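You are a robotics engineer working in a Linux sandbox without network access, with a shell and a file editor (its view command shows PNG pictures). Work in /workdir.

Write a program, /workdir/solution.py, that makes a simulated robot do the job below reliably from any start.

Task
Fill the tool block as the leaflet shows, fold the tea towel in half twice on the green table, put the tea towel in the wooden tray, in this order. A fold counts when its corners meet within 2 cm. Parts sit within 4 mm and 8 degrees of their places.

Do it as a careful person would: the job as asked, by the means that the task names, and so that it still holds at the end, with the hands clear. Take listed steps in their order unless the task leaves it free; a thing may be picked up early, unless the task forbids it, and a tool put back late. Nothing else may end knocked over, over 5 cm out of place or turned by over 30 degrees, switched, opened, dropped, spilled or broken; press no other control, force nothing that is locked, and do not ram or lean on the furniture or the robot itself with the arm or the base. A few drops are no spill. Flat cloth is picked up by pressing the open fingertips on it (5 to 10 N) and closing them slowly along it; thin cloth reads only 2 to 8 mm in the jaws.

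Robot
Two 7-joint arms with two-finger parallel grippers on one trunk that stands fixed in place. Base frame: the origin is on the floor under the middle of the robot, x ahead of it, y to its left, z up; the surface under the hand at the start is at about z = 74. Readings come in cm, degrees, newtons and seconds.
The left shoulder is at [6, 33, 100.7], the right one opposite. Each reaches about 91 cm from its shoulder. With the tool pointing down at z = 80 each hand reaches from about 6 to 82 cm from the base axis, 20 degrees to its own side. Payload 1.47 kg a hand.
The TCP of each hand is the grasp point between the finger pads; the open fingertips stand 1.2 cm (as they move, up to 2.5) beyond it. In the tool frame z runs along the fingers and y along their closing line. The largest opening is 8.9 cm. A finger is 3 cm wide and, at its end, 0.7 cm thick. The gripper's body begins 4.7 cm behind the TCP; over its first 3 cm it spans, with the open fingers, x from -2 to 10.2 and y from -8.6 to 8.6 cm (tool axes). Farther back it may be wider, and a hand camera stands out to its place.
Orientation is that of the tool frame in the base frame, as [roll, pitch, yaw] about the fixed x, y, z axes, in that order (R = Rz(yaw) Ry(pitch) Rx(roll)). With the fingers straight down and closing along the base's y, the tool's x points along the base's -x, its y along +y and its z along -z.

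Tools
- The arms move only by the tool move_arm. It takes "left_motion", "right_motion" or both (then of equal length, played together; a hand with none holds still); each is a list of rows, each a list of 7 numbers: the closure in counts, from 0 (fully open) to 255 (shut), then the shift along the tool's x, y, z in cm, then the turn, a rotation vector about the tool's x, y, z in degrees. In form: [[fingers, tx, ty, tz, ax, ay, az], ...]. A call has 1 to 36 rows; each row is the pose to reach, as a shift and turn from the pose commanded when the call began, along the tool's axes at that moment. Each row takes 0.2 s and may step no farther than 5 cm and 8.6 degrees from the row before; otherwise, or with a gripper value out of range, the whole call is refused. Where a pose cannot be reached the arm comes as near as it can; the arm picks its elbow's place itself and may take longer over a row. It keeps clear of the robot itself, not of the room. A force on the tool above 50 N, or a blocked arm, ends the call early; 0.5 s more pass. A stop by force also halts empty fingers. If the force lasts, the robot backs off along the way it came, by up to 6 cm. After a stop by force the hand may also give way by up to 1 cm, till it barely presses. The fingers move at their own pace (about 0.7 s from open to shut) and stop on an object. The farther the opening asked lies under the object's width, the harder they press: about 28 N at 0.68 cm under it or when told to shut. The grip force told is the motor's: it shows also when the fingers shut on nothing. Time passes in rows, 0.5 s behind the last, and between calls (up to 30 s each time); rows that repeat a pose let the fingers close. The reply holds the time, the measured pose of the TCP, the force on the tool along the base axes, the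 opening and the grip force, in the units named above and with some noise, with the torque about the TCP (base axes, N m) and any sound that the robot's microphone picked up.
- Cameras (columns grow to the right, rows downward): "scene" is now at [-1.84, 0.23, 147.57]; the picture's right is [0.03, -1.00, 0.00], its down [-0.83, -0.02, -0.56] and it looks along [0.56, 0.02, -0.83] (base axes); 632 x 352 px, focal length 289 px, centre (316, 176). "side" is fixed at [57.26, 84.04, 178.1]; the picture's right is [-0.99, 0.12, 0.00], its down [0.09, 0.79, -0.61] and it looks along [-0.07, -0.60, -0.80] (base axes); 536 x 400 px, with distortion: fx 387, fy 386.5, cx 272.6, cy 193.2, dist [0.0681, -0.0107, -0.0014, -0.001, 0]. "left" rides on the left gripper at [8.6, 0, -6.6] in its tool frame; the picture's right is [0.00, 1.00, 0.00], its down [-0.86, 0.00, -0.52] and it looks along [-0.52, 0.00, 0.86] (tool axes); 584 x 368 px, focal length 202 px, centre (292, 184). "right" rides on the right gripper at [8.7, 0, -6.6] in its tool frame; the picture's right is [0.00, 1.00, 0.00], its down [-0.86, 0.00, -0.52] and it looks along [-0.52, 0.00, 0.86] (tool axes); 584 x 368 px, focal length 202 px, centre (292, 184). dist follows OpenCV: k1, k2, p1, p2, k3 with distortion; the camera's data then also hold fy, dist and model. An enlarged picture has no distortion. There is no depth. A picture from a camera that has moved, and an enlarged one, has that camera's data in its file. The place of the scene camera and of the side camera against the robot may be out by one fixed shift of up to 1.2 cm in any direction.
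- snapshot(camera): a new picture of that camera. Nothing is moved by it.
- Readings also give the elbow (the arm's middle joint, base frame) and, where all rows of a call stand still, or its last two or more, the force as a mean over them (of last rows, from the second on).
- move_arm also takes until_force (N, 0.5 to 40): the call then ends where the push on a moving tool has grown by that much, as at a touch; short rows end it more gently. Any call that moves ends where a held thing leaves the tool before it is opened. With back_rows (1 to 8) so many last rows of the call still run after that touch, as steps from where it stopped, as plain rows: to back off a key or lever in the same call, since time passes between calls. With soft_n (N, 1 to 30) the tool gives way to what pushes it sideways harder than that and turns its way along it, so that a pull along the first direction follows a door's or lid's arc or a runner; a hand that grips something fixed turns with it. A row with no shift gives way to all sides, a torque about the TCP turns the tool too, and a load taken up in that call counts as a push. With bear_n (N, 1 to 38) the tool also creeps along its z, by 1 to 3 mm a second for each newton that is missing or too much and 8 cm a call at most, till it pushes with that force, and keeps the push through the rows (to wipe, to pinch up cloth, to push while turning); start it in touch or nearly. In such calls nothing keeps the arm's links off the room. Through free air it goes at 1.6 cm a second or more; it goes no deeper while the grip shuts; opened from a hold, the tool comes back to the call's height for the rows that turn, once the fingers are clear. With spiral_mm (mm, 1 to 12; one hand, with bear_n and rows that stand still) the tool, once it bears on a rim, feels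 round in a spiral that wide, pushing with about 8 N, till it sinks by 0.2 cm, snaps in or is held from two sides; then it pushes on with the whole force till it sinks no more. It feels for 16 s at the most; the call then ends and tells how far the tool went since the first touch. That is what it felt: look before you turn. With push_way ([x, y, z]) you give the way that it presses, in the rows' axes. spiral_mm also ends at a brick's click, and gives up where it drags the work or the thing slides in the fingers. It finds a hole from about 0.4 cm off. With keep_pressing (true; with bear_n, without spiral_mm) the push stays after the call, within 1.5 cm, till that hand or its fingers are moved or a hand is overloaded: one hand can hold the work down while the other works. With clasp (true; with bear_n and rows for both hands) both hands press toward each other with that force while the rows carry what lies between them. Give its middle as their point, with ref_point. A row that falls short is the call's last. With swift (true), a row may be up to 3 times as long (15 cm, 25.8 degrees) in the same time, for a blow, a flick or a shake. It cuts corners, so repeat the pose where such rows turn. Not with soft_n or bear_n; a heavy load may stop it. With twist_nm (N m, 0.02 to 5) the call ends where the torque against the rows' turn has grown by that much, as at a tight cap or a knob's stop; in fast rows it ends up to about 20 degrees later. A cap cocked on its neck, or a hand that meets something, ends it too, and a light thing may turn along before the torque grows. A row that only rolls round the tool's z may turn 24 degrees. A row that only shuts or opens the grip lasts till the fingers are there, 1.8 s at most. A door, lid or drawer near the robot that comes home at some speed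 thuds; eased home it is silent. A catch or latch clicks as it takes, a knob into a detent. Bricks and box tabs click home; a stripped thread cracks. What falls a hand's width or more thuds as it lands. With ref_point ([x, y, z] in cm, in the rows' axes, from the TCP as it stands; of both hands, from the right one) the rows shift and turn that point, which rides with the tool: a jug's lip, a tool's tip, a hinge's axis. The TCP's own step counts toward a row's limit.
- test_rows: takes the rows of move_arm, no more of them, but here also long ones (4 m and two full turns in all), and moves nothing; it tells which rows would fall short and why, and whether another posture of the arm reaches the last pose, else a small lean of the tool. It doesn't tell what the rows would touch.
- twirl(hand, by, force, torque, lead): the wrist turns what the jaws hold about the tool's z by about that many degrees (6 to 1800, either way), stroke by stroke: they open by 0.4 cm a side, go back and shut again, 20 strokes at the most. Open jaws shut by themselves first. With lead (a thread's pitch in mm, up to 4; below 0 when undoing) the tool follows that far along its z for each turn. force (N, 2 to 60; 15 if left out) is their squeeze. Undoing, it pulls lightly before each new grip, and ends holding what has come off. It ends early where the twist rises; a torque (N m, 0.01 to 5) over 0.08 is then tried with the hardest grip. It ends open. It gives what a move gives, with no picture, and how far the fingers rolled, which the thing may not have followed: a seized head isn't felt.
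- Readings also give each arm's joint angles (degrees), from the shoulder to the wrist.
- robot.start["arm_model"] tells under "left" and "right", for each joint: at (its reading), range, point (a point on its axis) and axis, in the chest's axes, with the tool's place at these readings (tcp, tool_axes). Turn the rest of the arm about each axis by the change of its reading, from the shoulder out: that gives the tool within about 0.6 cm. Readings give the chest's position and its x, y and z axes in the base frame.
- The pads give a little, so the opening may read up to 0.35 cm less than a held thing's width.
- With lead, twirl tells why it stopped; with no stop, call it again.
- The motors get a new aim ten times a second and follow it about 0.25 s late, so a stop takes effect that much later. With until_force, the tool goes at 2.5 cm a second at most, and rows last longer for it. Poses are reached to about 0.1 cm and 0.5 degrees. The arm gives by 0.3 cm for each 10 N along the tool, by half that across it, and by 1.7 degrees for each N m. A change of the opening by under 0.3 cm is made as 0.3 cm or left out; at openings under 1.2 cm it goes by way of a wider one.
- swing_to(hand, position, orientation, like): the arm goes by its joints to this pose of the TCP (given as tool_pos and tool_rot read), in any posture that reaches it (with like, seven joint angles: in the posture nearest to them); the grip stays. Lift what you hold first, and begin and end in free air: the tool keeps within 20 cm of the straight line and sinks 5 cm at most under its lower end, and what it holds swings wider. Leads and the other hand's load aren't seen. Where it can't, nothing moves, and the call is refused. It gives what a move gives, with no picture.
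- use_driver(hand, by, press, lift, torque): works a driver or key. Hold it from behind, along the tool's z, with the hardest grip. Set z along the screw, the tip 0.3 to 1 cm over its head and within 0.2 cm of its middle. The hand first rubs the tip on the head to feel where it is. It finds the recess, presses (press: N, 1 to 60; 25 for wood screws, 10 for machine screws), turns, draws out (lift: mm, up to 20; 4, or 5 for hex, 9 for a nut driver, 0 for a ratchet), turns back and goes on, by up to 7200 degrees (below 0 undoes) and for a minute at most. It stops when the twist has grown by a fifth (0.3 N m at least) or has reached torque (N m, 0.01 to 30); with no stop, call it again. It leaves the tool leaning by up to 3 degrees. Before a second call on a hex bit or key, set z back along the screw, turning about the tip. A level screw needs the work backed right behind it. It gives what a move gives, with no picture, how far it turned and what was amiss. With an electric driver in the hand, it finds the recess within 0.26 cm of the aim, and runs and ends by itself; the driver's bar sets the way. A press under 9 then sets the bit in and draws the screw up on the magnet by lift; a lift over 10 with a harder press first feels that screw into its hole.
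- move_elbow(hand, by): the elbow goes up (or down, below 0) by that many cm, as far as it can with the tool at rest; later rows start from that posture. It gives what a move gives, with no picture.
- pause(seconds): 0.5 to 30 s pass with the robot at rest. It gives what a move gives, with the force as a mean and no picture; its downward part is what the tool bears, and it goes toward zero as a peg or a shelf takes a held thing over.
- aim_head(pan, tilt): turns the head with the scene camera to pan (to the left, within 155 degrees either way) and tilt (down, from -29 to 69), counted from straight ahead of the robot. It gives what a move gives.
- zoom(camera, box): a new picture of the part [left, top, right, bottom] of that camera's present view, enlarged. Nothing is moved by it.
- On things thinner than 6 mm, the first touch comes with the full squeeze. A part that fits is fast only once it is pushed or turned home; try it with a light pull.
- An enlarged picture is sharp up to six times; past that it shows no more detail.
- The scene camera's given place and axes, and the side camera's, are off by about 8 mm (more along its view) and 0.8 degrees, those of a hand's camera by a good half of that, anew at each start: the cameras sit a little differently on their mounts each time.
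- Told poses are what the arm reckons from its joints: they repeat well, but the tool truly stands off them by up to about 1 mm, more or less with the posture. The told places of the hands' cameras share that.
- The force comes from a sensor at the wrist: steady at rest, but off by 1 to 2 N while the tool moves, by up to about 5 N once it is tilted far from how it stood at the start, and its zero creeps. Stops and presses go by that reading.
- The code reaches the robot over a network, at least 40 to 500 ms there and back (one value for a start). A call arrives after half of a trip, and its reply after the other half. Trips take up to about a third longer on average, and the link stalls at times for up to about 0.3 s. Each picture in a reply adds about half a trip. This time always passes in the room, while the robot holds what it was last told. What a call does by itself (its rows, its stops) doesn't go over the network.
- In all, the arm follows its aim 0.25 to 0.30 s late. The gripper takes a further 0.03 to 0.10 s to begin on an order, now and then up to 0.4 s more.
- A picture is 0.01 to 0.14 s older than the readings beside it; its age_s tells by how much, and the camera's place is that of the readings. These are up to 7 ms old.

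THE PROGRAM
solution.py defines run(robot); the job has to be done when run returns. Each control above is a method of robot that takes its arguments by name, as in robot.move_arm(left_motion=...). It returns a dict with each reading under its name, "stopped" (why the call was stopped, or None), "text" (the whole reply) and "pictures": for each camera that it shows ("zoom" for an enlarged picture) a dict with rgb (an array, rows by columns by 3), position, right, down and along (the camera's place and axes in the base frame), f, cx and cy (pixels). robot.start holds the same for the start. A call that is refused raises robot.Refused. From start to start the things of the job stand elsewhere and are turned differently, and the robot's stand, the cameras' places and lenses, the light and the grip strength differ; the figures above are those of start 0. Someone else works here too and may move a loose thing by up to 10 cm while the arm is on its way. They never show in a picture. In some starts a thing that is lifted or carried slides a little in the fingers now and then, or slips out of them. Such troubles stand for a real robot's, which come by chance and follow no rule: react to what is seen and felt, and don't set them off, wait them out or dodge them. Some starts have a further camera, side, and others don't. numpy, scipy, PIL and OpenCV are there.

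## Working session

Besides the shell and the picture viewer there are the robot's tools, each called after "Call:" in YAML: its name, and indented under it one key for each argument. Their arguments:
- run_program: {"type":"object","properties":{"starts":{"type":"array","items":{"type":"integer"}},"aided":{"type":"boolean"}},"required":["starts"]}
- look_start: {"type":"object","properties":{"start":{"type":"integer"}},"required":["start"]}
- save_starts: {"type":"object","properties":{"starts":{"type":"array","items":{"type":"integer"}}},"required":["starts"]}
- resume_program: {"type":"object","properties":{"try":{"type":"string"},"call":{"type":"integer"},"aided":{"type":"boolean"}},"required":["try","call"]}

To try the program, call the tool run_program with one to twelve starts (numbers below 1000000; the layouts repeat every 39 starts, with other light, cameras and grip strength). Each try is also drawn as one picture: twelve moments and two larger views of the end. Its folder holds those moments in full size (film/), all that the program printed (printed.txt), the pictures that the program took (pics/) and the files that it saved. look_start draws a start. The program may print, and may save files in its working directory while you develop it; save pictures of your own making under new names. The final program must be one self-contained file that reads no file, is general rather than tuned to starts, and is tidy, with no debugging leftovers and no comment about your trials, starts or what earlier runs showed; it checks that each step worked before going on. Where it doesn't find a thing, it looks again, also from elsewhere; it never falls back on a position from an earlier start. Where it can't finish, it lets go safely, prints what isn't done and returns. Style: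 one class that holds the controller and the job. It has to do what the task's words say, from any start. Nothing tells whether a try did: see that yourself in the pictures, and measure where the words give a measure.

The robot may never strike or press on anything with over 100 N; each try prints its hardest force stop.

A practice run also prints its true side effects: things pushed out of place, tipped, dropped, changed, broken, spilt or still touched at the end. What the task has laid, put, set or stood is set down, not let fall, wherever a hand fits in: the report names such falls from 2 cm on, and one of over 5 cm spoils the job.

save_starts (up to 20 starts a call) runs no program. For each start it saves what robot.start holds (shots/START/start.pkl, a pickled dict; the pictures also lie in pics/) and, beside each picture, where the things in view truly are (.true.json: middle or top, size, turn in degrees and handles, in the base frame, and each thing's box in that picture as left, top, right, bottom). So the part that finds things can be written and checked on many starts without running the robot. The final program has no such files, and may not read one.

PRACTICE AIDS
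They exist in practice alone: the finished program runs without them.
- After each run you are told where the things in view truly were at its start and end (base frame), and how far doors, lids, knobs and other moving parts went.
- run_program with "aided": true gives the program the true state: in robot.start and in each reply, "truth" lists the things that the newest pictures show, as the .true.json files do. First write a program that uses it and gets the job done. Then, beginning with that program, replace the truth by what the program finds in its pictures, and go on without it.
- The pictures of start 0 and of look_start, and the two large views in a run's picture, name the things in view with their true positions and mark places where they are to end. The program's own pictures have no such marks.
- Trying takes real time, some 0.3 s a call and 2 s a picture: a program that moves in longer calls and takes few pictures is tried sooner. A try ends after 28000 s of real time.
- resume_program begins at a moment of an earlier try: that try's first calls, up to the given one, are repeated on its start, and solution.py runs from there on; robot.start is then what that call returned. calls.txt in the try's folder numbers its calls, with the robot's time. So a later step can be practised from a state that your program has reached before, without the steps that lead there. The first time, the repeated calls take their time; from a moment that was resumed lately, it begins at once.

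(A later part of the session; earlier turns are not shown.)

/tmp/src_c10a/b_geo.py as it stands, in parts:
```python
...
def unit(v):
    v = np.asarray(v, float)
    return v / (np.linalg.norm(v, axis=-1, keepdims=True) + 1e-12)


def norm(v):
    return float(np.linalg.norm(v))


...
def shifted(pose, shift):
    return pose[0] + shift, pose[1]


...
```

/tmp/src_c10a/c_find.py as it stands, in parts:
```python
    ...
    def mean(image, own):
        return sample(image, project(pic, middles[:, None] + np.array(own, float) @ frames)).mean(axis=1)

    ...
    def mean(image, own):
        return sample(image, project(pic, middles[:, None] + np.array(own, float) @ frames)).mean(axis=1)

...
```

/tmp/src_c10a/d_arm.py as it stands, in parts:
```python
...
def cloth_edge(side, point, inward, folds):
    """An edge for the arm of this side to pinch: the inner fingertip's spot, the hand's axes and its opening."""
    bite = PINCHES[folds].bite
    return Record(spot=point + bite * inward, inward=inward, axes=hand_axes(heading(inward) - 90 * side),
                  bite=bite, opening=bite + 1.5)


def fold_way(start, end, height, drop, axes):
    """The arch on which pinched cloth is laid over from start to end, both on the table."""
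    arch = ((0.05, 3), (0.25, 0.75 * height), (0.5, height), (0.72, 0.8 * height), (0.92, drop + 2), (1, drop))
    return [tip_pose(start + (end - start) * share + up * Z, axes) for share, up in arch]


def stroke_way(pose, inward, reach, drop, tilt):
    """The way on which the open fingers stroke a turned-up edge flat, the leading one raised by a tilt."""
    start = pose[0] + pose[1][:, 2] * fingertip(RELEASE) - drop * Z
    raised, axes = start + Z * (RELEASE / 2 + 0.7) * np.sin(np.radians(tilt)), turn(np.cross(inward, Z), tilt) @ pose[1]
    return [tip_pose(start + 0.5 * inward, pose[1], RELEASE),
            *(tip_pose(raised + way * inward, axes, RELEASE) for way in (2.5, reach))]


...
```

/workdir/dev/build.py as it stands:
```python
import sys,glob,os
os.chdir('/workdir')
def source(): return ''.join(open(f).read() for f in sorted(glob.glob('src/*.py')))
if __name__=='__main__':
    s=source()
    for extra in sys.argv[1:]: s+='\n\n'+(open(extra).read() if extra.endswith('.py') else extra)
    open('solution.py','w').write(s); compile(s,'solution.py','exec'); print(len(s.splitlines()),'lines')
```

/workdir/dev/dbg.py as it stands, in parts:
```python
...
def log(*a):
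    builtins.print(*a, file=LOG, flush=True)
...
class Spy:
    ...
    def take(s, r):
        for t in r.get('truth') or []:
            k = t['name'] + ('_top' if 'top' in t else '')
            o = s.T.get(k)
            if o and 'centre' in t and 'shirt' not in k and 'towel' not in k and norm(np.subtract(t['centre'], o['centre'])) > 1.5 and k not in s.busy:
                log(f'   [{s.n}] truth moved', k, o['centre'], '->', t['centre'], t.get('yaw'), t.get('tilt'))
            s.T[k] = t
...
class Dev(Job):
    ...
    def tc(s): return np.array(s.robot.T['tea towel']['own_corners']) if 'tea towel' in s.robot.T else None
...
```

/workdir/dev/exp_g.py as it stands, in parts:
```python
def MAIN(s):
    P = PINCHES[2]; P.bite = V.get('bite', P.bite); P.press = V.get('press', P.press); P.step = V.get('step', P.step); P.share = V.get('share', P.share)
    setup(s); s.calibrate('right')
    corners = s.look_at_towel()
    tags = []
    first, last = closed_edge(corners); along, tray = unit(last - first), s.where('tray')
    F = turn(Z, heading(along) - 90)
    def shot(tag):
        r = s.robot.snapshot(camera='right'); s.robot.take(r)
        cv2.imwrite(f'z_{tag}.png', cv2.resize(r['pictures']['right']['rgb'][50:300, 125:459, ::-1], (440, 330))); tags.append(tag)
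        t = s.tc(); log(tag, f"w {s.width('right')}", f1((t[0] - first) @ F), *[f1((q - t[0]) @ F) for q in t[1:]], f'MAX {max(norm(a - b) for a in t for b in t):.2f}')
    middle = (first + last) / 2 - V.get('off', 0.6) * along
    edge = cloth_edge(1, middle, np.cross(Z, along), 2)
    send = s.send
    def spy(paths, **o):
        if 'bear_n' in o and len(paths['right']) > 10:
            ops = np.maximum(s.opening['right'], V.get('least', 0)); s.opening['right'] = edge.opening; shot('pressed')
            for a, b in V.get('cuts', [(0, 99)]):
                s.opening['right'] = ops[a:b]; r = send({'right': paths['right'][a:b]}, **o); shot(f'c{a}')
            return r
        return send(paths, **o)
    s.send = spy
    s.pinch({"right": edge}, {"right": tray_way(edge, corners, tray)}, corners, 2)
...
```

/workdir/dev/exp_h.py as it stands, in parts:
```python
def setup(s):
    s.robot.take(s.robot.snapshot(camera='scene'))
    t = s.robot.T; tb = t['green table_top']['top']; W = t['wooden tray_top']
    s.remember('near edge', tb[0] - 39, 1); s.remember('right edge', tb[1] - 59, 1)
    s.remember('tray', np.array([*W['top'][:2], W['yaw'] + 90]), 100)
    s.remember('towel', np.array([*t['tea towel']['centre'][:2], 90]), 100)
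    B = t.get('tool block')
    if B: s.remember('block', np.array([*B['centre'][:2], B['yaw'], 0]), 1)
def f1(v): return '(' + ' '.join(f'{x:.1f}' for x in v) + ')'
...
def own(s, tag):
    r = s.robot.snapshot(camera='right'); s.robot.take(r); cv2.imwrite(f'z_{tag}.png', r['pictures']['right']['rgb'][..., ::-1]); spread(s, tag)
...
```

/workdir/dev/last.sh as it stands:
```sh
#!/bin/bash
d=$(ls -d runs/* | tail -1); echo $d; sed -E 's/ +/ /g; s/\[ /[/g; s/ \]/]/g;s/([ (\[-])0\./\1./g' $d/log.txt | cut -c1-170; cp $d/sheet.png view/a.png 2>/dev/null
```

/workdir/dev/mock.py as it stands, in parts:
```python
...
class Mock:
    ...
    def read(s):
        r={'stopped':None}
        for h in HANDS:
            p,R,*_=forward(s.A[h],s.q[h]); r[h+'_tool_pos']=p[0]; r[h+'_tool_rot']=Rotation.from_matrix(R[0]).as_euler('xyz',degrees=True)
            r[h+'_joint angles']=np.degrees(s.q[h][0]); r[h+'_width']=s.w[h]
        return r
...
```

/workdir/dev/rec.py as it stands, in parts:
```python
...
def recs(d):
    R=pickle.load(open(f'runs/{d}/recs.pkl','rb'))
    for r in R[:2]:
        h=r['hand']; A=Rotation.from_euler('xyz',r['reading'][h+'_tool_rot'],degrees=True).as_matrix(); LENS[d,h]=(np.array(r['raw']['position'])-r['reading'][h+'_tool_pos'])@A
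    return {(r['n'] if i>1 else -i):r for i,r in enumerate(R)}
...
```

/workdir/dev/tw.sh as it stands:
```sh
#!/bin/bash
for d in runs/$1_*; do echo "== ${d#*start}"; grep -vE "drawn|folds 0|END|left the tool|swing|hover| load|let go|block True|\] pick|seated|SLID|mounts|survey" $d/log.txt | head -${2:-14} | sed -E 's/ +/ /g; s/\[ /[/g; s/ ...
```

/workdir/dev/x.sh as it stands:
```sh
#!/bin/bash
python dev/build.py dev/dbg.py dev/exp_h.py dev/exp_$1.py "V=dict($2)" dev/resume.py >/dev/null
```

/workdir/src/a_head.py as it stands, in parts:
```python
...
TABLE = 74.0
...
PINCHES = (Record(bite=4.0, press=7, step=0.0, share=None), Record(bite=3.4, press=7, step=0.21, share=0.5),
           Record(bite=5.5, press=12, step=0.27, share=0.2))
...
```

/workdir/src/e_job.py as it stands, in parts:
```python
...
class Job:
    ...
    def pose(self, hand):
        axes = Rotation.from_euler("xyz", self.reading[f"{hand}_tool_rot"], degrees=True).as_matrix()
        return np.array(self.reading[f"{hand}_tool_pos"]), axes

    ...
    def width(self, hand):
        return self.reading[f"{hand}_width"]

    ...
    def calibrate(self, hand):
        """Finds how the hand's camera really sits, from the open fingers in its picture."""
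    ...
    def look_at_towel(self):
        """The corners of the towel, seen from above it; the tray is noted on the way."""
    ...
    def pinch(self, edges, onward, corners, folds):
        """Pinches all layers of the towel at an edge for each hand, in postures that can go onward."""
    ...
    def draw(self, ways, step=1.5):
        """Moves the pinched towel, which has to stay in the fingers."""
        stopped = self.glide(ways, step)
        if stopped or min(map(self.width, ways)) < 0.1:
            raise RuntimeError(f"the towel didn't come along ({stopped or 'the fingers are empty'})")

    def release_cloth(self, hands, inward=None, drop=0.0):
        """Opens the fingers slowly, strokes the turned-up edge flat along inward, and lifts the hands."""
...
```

```bash
cd /workdir; sh dev/tw.sh 057 16
```

```text
== 19502
pinch [] [.27, .27] |F 1  [.1 .5 .6] [-.4 -.4 .3]
pinch [.66] [.82] |F 2  [.1 .5 .2] [-.7 -.1 .3] [-.6 .8 1.4] MAX 1.72 off [15.7 -22.7]
F 2  [.4 -.1 .2] [-.2 .6 .3] [.7 .6 1.3] MAX 1.59 off [.1 -23.1]
pinch [-.2] [1.36] |!! Trying again: the lower layers stayed on the table.
F 2  [.4 -.1 .2] [-.1 .4 .3] [1.3 -.1 1.2] MAX 1.77 off [.2 -24.4]
F 2  [.5 . .2] [-.1 .5 .3] [1.3 . 1.2] MAX 1.77 off [.4 -22.8]
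pinch [-.36, -.11] [1.29] |F 2  [.91 .28 .2] [.9 -.12 .3] [1.62 1.17 1.1] MAX 2.28 off [.1 .2]
== 19503
aside 0 .5
pinch [] [.23, .23] |F 1  [.1 .2 .8] [-1. -.6 .5]
pinch [.03, .9, .37] [.72] |F 2  [.1 .1 .2] [-.4 -.5 .3] [.6 -1.1 .8] MAX 1.49 off [22.9 -19.]
F 2  [.1 . .2] [-.5 .5 .3] [-1.1 -.4 .7] MAX 1.36 off [-.8 -23.1]
pinch [-.15] [1.19] |F 2  [-.2 -.5 .2] [-9.5 -9.2 2.6] [-10.2 -10.2 2.] MAX 14.56 off [.1 -3.7]
!! Trying again: the towel lies askew.
F 2  [-.2 -.5 .2] [-9.5 -9.2 2.6] [-10.2 -10.2 2.] MAX 14.56 off [.1 -3.7]
!! Trying again: the towel lies askew.
F 2  [-.2 -.5 .2] [-9.5 -9.2 2.6] [-10.2 -10.2 2.] MAX 14.56 off [.1 -3.7]
!! Trying again: the towel lies askew.
F 2  [-.2 -.5 .2] [-9.5 -9.2 2.6] [-10.2 -10.2 2.] MAX 14.56 off [.1 -3.7]
!! Trying again: the towel lies askew.
F 2  [-.2 -.5 .2] [-9.5 -9.2 2.6] [-10.2 -10.2 2.] MAX 14.56 off [.1 -3.7]
== 19504
pinch [] [.24, .24] |F 1  [.2 .6 1.3] [-.8 -.5 .5]
pinch [.18] [.72] |F 2  [. .5 .2] [-.1 -.3 .8] [.4 -.4 .9] MAX 1.21 off [-2.3 -26.6]
F 2  [.5 .3 .2] [-.3 . .8] [-.1 -.4 .9] MAX 1.16 off [-1.2 -22.7]
pinch [.31] [1.2] |F 2  [.4 -.6 .8] [-2.2 -20.6 .5] [-1. -20.3 .9] MAX 20.72 off [1.8 -7.5]
!! Trying again: the towel lies askew.
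F 2  [.4 -.6 .8] [-2.2 -20.6 .5] [-1. -20.3 .9] MAX 20.72 off [1.8 -7.5]
!! Trying again: the towel lies askew.
F 2  [.4 -.6 .8] [-2.2 -20.6 .5] [-1. -20.3 .9] MAX 20.72 off [1.8 -7.5]
!! Trying again: the towel lies askew.
F 2  [.4 -.6 .8] [-2.2 -20.6 .5] [-1. -20.3 .9] MAX 20.72 off [1.8 -7.5]
!! Trying again: the towel lies askew.
F 2  [.4 -.6 .8] [-2.2 -20.6 .5] [-1. -20.3 .9] MAX 20.72 off [1.8 -7.5]
!! Trying again: the towel lies askew.
== 19507
pinch [] [.23, .43] |F 1  [.3 .3 .7] [-.7 -.5 .3]
pinch [.62] [.74] |F 2  [.2 .3 .2] [-.4 -.8 .4] [.2 -.7 1.3] MAX 1.49 off [19.4 -18.7]
F 2  [.2 -.3 .2] [-.6 .5 .4] [-.6 . 1.3] MAX 1.43 off [-.3 -23.]
pinch [-.29, .12] [1.13] |F 2  [.53 .27 .2] [.54 -.85 .3] [1.66 -.61 1.2] MAX 2.14 off [.6 -.7]
== 19509
pinch [] [.23, .23] |F 1  [.3 .4 .7] [-1. -.6 .5]
pinch [.28] [.43] |F 2  [.3 .4 .2] [.1 -.1 .8] [7. 7.4 2.9] MAX 10.59 off [7.5 -27.8]
F 2  [.5 -.1 .2] [. . .9] [10.5 -3.6 2.1] MAX 11.30 off [-.4 -23.2]
pinch [.33] [1.21] |F 2  [.37 .4 .2] [. . .8] [.57 2.03 .6] MAX 2.19 off [.6 -.2]
== 19511
pinch [] [.23, .27] |F 1  [.2 .2 .3] [-.9 -.6 .3]
pinch [.33] [.49] |F 2  [.2 .1 .2] [1.7 .3 .3] [1.5 .6 3.1] MAX 3.50 off [-2. -27.6]
F 2  [.2 -.2 .2] [1.1 -1.1 .3] [1.2 -1. 3.1] MAX 3.47 off [-2.4 -23.1]
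pinch [-.13] [1.37] |F None 
!! Trying again: the towel lies askew.
F 2  [.3 -1.2 1.3] [-1.8 -19.3 .5] [-1. -21. 1.6] MAX 21.08 off [1.4 -7.3]
!! Trying again: the towel lies askew.
F 2  [.3 -1.2 1.3] [-1.8 -19.3 .5] [-1. -21. 1.6] MAX 21.08 off [1.4 -7.3]
!! Trying again: the towel lies askew.
F 2  [.3 -1.2 1.3] [-1.8 -19.3 .5] [-1. -21. 1.6] MAX 21.08 off [1.4 -7.3]
!! Trying again: the towel lies askew.
F 2  [.3 -1.2 1.3] [-1.8 -19.3 .5] [-1. -21. 1.6] MAX 21.08 off [1.4 -7.3]
!! Trying again: the towel lies askew.
== 19518
aside 0 2.2
pinch [] [.22, .22] |F 1  [. .4 .6] [-.2 -.2 .9]
pinch [.5] [.7] |F 2  [-.1 .4 .2] [-.7 -.3 .3] [-.4 .6 1.1] MAX 1.32 off [26.9 -15.5]
 [52] truth moved bark vial [57.3, -1.9, 77.0] -> [66.2, -21.2, 77.0] 28.0 0
F 2  [.4 -.1 .2] [-.2 .7 .3] [1.1 .3 1.2] MAX 1.66 off [.4 -23.7]
 [62] truth moved bark vial [66.1, -21.3, 77.0] -> [64.7, -23.4, 77.0] 24.0 0
F 2  [.3 -.1 .2] [. .8 .3] [1.1 .1 1.2] MAX 1.63 off [.2 -22.3]
pinch [-.4, -.05] [1.48] | [77] truth moved bark vial [64.7, -23.4, 77.0] -> [61.8, -25.3, 76.9] 98.0 56
F 2  [-.1 .4 .2] [-.26 -.36 .3] [-.12 1.07 1.] MAX 1.60 off [.3 -.2]
== 19537
pinch [] [.24, .24] |F 1  [.3 .2 .9] [-.7 -.6 .9]
pinch [.29] [.66] |F 2  [.3 .2 .2] [-.1 -.5 .3] [.7 .9 1.5] MAX 2.01 off [18.3 -20.1]
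 [40] truth moved bark vial [58.4, -12.6, 77.0] -> [67.5, -15.4, 75.5] -70.0 90
F 2  [. -.3 .2] [-.5 .4 .3] [.7 -.7 1.4] MAX 1.96 off [.1 -23.4]
pinch [-.2, -.09] [1.15] |F 2  [.45 .21 .2] [.09 .04 .3] [.85 1.72 1.1] MAX 2.21 off [.4 .7]
```

```bash
cd /workdir; python - <<'E'
import cv2,numpy as np,glob,pickle
ims=[]
for d in sorted(glob.glob('runs/057_*')):
    R=pickle.load(open(d+'/recs.pkl','rb'))
    for i,r in enumerate(R):
        z=r['reading']['right_tool_pos'][2]
        if 80.5<z<82 and i>5:
            a,b=[cv2.imdecode(q['raw']['rgb'],1)[20:300,152:432,::-1].copy() for q in R[i-1:i+1]]
            cv2.putText(b,d[-5:]+f" {r['reading']['right_width']}",(5,20),0,.6,(255,255,255),2); ims.append(np.hstack([a,b]))
ims+=[ims[0]*0]*(-len(ims)%3)
cv2.imwrite('view/a.png',np.vstack([np.hstack(ims[i:i+3]) for i in range(0,len(ims),3)]))
E
```

```text
(no output)
```

View /workdir/view/a.png

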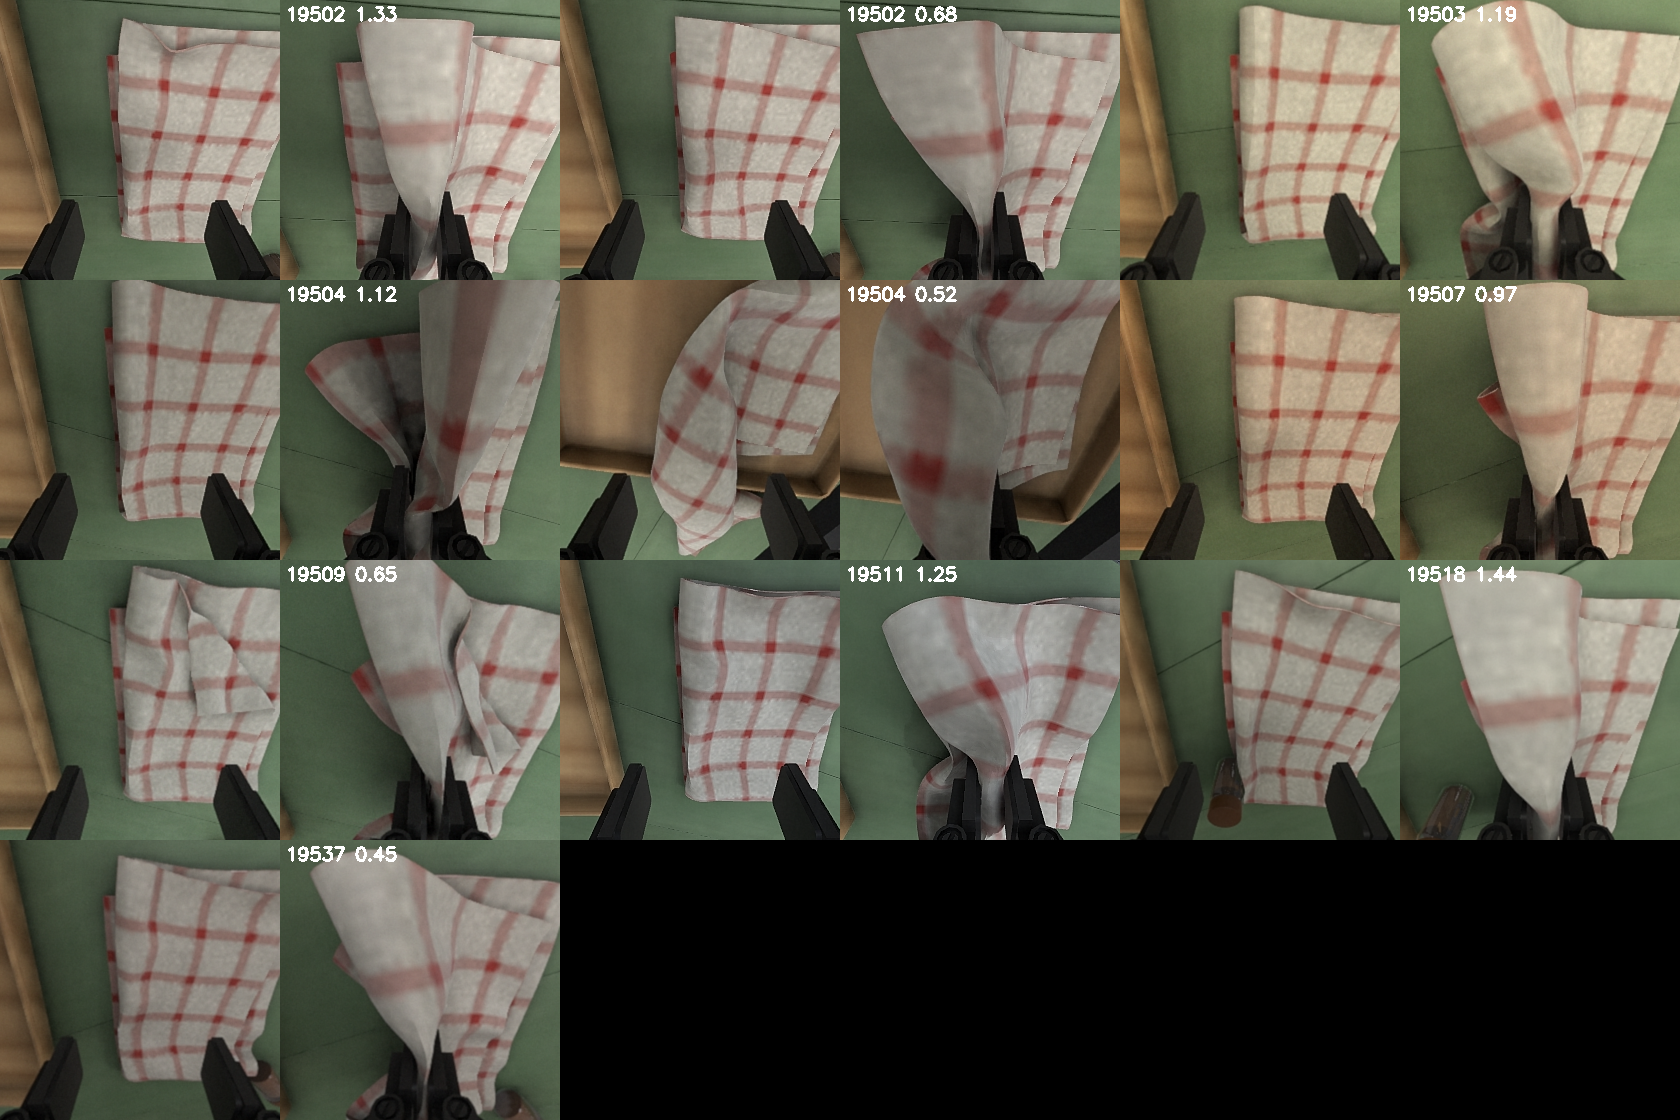

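```bash
cd /workdir; for s in 02 03 04 07 11 37; do echo $s $(grep -E "folds 2" runs/057_start195$s/log.txt | head -2 | cut -c1-4); done; python - <<'E'
s=open('dev/exp_g.py').read()
s=s.replace("    send = s.send\n","    if 'span' in V: edge.opening = V['span']\n    send = s.send\n")
s=s.replace("def MAIN(s):\n","def MAIN(s):\n    s.press_on = lambda poses, force, f=s.press_on: {h: d + V.get('lift', 0) * Z for h, d in f({h: shifted(p, V.get('lift', 0) * Z) for h, p in poses.items()}, force).items()}\n")
open('dev/exp_g.py','w').write(s)
E
sh dev/x.sh g "bite=7.0,span=5.5,step=0,share=0,lift=.3,press=12"
```

```text
02 [35 [45
03 [49 [61
04 [35 [45
07 [35 [45
11 [35 [45
37 [35 [45
```

Call:
resume_program:
  try: "057_start19504"
  call: 44
  aided: true

```text
start 19504: the program ran to its end; ended at 150 s after 27 calls; force stops 0; side effects: none; picture: runs/058_start19504/film.png
truly, at the start (base frame, cm): tool block middle [54.5, 37.8, 76.0], turned 87.0 degrees; little spade middle [34.8, 27.3, 74.7], turned -178.0 degrees; little rake middle [26.6, 23.7, 74.7], turned 172.0 degrees; little tamper middle [40.1, 21.5, 74.7], turned -173.0 degrees; little brush middle [31.1, 26.4, 74.7], turned -180.0 degrees; little dibber middle [45.2, 22.4, 74.7], turned -173.0 degrees; gravel vial middle [67.9, 1.4, 77.0], turned -177.0 degrees; sand vial middle [57.4, -9.7, 77.0], turned -55.0 degrees; charcoal vial middle [62.7, -11.6, 77.0], turned -173.0 degrees; chalk vial middle [59.9, 7.2, 77.0], turned 33.0 degrees; bark vial middle [61.5, -2.4, 77.0], turned -97.0 degrees; tea towel middle [37.3, -9.1, 74.1], its own corners [[23.1, -30.0, 74.1], [51.3, -29.3, 74.1], [50.8, 10.9, 74.1], [22.7, 10.3, 74.1]], 100% lying open; green table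 top [61.5, -5.0, 74.0], turned 90.0 degrees; wooden tray top [39.9, -47.5, 74.5], turned 107.0 degrees; tool block leaflet middle [76.2, 30.0, 87.3], turned -85.0 degrees; wooden tray middle [39.9, -47.5, 75.4], turned -73.0 degrees
truly, at the end (base frame, cm): tool block middle [54.5, 37.8, 76.0], turned 87.0 degrees; little spade middle [34.8, 27.3, 74.7], turned -178.0 degrees; little rake middle [26.6, 23.7, 74.7], turned 172.0 degrees; little tamper middle [40.1, 21.5, 74.7], turned -173.0 degrees; little brush middle [31.1, 26.4, 74.7], turned -180.0 degrees; little dibber middle [45.2, 22.4, 74.7], turned -173.0 degrees; gravel vial middle [67.9, 1.4, 77.0], turned -177.0 degrees; sand vial middle [57.4, -9.7, 77.0], turned -55.0 degrees; charcoal vial middle [62.7, -11.6, 77.0], turned -173.0 degrees; chalk vial middle [59.9, 7.2, 77.0], turned 33.0 degrees; bark vial middle [61.5, -2.4, 77.0], turned -97.0 degrees; tea towel middle [37.3, -41.0, 75.9], its own corners [[28.7, -25.6, 75.0], [29.1, -27.0, 75.8], [28.8, -42.9, 74.6], [31.1, -42.5, 75.0]], 30% lying open; green table top [61.5, -5.0, 74.0], turned 90.0 degrees; wooden tray top [39.9, -47.5, 74.5], turned 107.0 degrees; wooden tray middle [39.9, -47.5, 75.4], turned -73.0 degrees; folded yellow t-shirt middle [46.5, 71.8, 77.1], turned -89.0 degrees
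```

```bash
cd /workdir; bash dev/last.sh
```

```text
runs/058_start19504
[6 p3 t116] towel folds 2 sides [21.2 14.6 20.3 14.1] miss [.5 .3 .2] [-.3 . .8] [-.1 -.4 .9] MAX 1.16 tray err [.2 . .] off [-1.2 -22.7]
[8 p3 t126] swing right [2. 1. -. . -1. -1. 2.]
pressed w 5.64 (-13.3 1.4 .1) (-.1 .6 .2) (-.2 -.2 .8) (.3 -.2 .9) MAX 1.16
c0 w .4 (-14.0 1.8 .1) (-.0 .5 .2) (-.1 -.4 .5) (-.2 1.9 1.2) MAX 2.35
[15 p6 t137] pinch [.36] [.4]
lift w .36 (-14.7 1.9 .1) (-.1 .5 .2) (-.4 -.5 .4) (-.3 1.7 .5) MAX 2.22
w2 w .36 (-14.0 5.3 .1) (.4 .6 1.1) (14.6 -4.5 .0) (14.9 -2.2 .4) MAX 15.32
end w .36 (-8.5 4.9 1.4) (1.6 -.2 .5) (16.1 -5.2 -.8) (16.5 -2.9 -.5) MAX 16.93
open w 4.2 (-8.8 5.2 1.0) (1.5 .0 .8) (16.4 -5.6 -.4) (16.8 -3.3 .0) MAX 17.31
off w 4.2 (-8.8 5.3 1.0) (1.5 -.1 .8) (16.3 -5.7 -.4) (16.7 -3.4 .0) MAX 17.30
[25 p11 t150] END real 88 cpu 3
```

View /workdir/view/a.png

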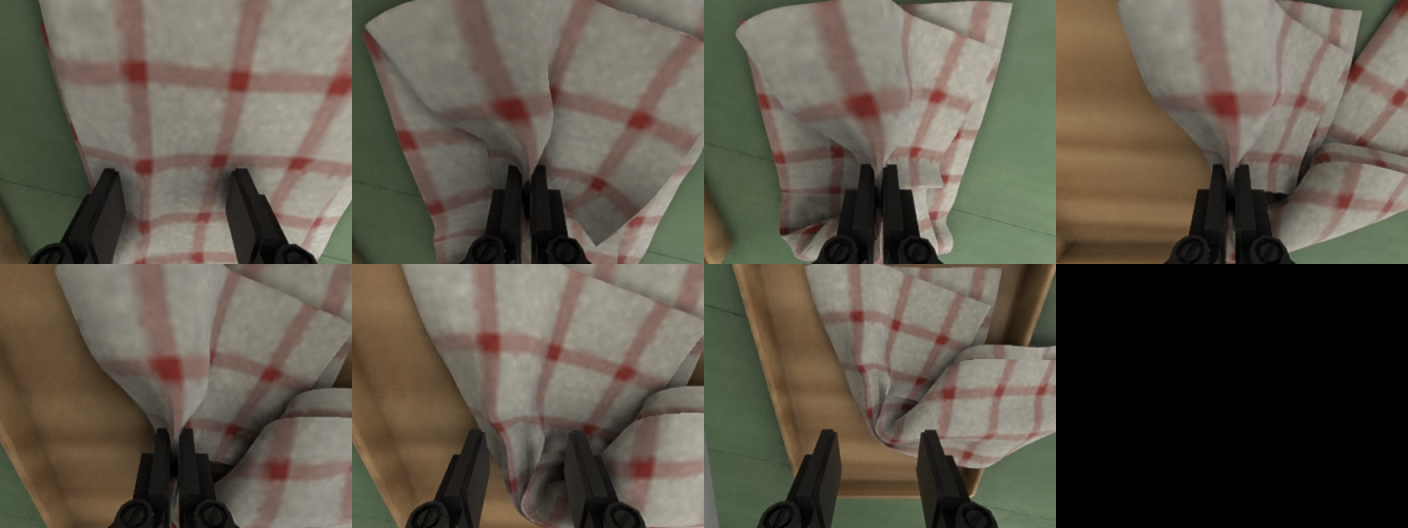

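```bash
cd /workdir; cat > dev/exp_k.py <<'E'
def MAIN(s):
    PINCHES[0].bite = V.get('bite', 4.0); setup(s); s.calibrate('right')
    c = s.look_at_towel()
    tags = []
    def shot(tag):
        r = s.robot.zoom(camera=V.get('cam', 'side'), box=BOX); s.robot.take(r)
        cv2.imwrite(f'z_{tag}.png', cv2.resize(r['pictures']['zoom']['rgb'][..., ::-1], (440, 330))); tags.append(tag)
        t = s.tc(); log(tag, f"w {s.width('right')}", f1(s.pose('right')[0]), *[f1(q - TABLE * Z) for q in t])
    side = s.robot.snapshot(camera=V.get('cam', 'side'))['pictures'][V.get('cam', 'side')]
    d = c.mean(axis=0) + 4 * Z - side['position']; u = side['cx'] + side['f'] * (d @ side['right']) / (d @ side['along']); v = side['cy'] + side['f'] * (d @ side['down']) / (d @ side['along'])
    w = 25 * side['f'] / norm(d) * 1.2
    BOX = [int(u - w), int(v - w * .75), int(u + w), int(v + w * .75)]
    near_right, far_right, far_left, near_left = c
    inward = unit(near_right + far_right - near_left - far_left); away = np.cross(Z, inward)
    edge = cloth_edge(-1, (near_left + far_left) / 2, inward, 0)
    end = (near_right + far_right) / 2 - (edge.bite - V.get('over', .5)) * inward
    way = fold_way(edge.spot - 0.5 * inward, end, V.get('h', 15), V.get('drop', 1.5), edge.axes)
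    stroked = stroke_way(way[-1], inward, 7, 0.5, 0)[-1]
    s.pinch({"right": edge}, {"right": [*way, stroked, shifted(stroked, 8 * Z)]}, c, 0); shot('p')
    for i, w in enumerate((way[:2], way[2:3], way[3:4], way[4:5], way[5:])): s.draw({'right': w}); shot(f'w{i}')
    s.release_cloth(['right'], inward, .3); shot('end')
    s.look_at_towel(); own(s, 'own'); cv2.imwrite('z_own.png', cv2.resize(cv2.imread('z_own.png')[:300, 92:492], (440, 330))); tags.append('own')
    ims = [cv2.imread(f'z_{k}.png') for k in tags]; ims += [ims[0] * 0] * (-len(ims) % 4)
    cv2.imwrite('sheet.png', np.vstack([np.hstack(ims[i:i + 4]) for i in range(0, len(ims), 4)]))
E
sh dev/x.sh k ""
```

```text
(no output)
```

Call:
resume_program:
  try: "049_start15658"
  call: 7
  aided: true

```text
start 15658: the program ran to its end; ended at 59 s after 33 calls; force stops 0; side effects: none; picture: runs/059_start15658/film.png
truly, at the start (base frame, cm): tool block middle [56.0, 37.7, 76.0], turned 77.0 degrees; little spade middle [35.4, 29.0, 74.7], turned 179.0 degrees; little rake middle [26.1, 29.4, 74.7], turned 173.0 degrees; little tamper middle [39.7, 33.1, 74.7], turned 177.0 degrees; little brush middle [31.4, 27.9, 74.7], turned 177.0 degrees; little dibber middle [44.8, 30.7, 74.7], turned 171.0 degrees; gravel vial middle [59.6, 6.3, 77.0], turned -90.0 degrees; sand vial middle [55.7, -17.0, 77.0], turned 14.0 degrees; charcoal vial middle [57.1, -10.1, 77.0], turned 66.0 degrees; chalk vial middle [69.0, -0.8, 77.0], turned -44.0 degrees; bark vial middle [59.9, -0.4, 77.0], turned -65.0 degrees; tea towel middle [37.8, -9.8, 74.1], its own corners [[23.0, -30.3, 74.1], [51.2, -30.4, 74.1], [51.9, 9.8, 74.1], [23.8, 10.0, 74.1]], 100% lying open; green table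 top [61.5, -5.0, 74.0], turned 90.0 degrees; wooden tray top [45.0, -46.7, 74.5], turned 107.0 degrees; wooden tray middle [45.0, -46.7, 75.4], turned -73.0 degrees
truly, at the end (base frame, cm): tool block middle [56.0, 37.7, 76.0], turned 77.0 degrees; little spade middle [35.4, 29.0, 74.7], turned 179.0 degrees; little rake middle [26.1, 29.4, 74.7], turned 173.0 degrees; little tamper middle [39.7, 33.1, 74.7], turned 177.0 degrees; little brush middle [31.4, 27.9, 74.7], turned 177.0 degrees; little dibber middle [44.8, 30.7, 74.7], turned 171.0 degrees; gravel vial middle [59.6, 6.3, 77.0], turned -90.0 degrees; sand vial middle [55.7, -17.0, 77.0], turned 14.0 degrees; charcoal vial middle [57.1, -10.1, 77.0], turned 66.0 degrees; chalk vial middle [69.0, -0.8, 77.0], turned -44.0 degrees; bark vial middle [59.9, -0.4, 77.0], turned -65.0 degrees; tea towel middle [37.6, -19.3, 74.5], its own corners [[23.0, -29.8, 74.1], [51.1, -30.0, 74.1], [45.9, -17.9, 74.3], [31.9, -18.5, 74.3]], 50% lying open; green table top [61.5, -5.0, 74.0], turned 90.0 degrees; wooden tray top [45.0, -46.7, 74.5], turned 107.0 degrees; folded yellow t-shirt middle [46.5, 71.8, 77.1], turned -89.0 degrees; folded yellow t-shirt middle [46.8, 72.2, 75.0], turned -91.0 degrees
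```

```bash
cd /workdir; bash dev/last.sh
```

```text
runs/059_start15658
[6 p3 t16] towel folds 0 sides [28. 39.8 28. 40.] err [-.3 .3 -.5 .3 -.3 -.1 -.3 .1]
[12 p5 t33] pinch [] [.24]
p w .24 (37.6 6.7 76.6) (23.0 -29.8 .1) (51.1 -30.0 .1) (51.1 10.2 .1) (25.1 10.3 .1)
w0 w .24 (37.2 -2.0 87.3) (23.0 -29.8 .1) (51.1 -30.0 .1) (40.5 1.9 1.5) (35.2 -.7 3.5)
w1 w .24 (37.1 -10.1 91.4) (23.0 -29.8 .1) (51.1 -30.0 .1) (37.0 -6.8 6.1) (34.3 -7.5 7.4)
w2 w .24 (37.0 -17.2 88.5) (23.0 -29.8 .1) (51.1 -30.0 .1) (39.9 -11.1 3.7) (33.8 -13.0 5.2)
w3 w .24 (36.7 -23.9 79.8) (23.0 -29.8 .1) (51.1 -30.0 .1) (43.1 -13.8 .3) (33.5 -15.7 2.4)
w4 w .24 (36.9 -26.5 78.0) (23.0 -29.8 .1) (51.1 -30.0 .1) (45.2 -16.6 .3) (31.8 -18.3 .4)
end w 4.16 (36.6 -33.4 86.0) (23.0 -29.8 .1) (51.1 -30.0 .1) (45.9 -17.9 .3) (31.9 -18.5 .3)
[30 p13 t58] towel folds 2 sides [28. 18.3 27.8 19.3] miss [28.1 -.2 .] [22.9 11.9 .2] [8.9 11.3 .2] MAX 28.10 tray err [. . .] off [-.9 -28.4]
own w .0 h 24.5 yaw 90 (-20.1 10.5 .1) | (-.1 -28.1 .0) (12.0 -22.8 .2) (11.3 -8.8 .2) MAX 28.10
[31 p14 t58] END real 98 cpu 2
```

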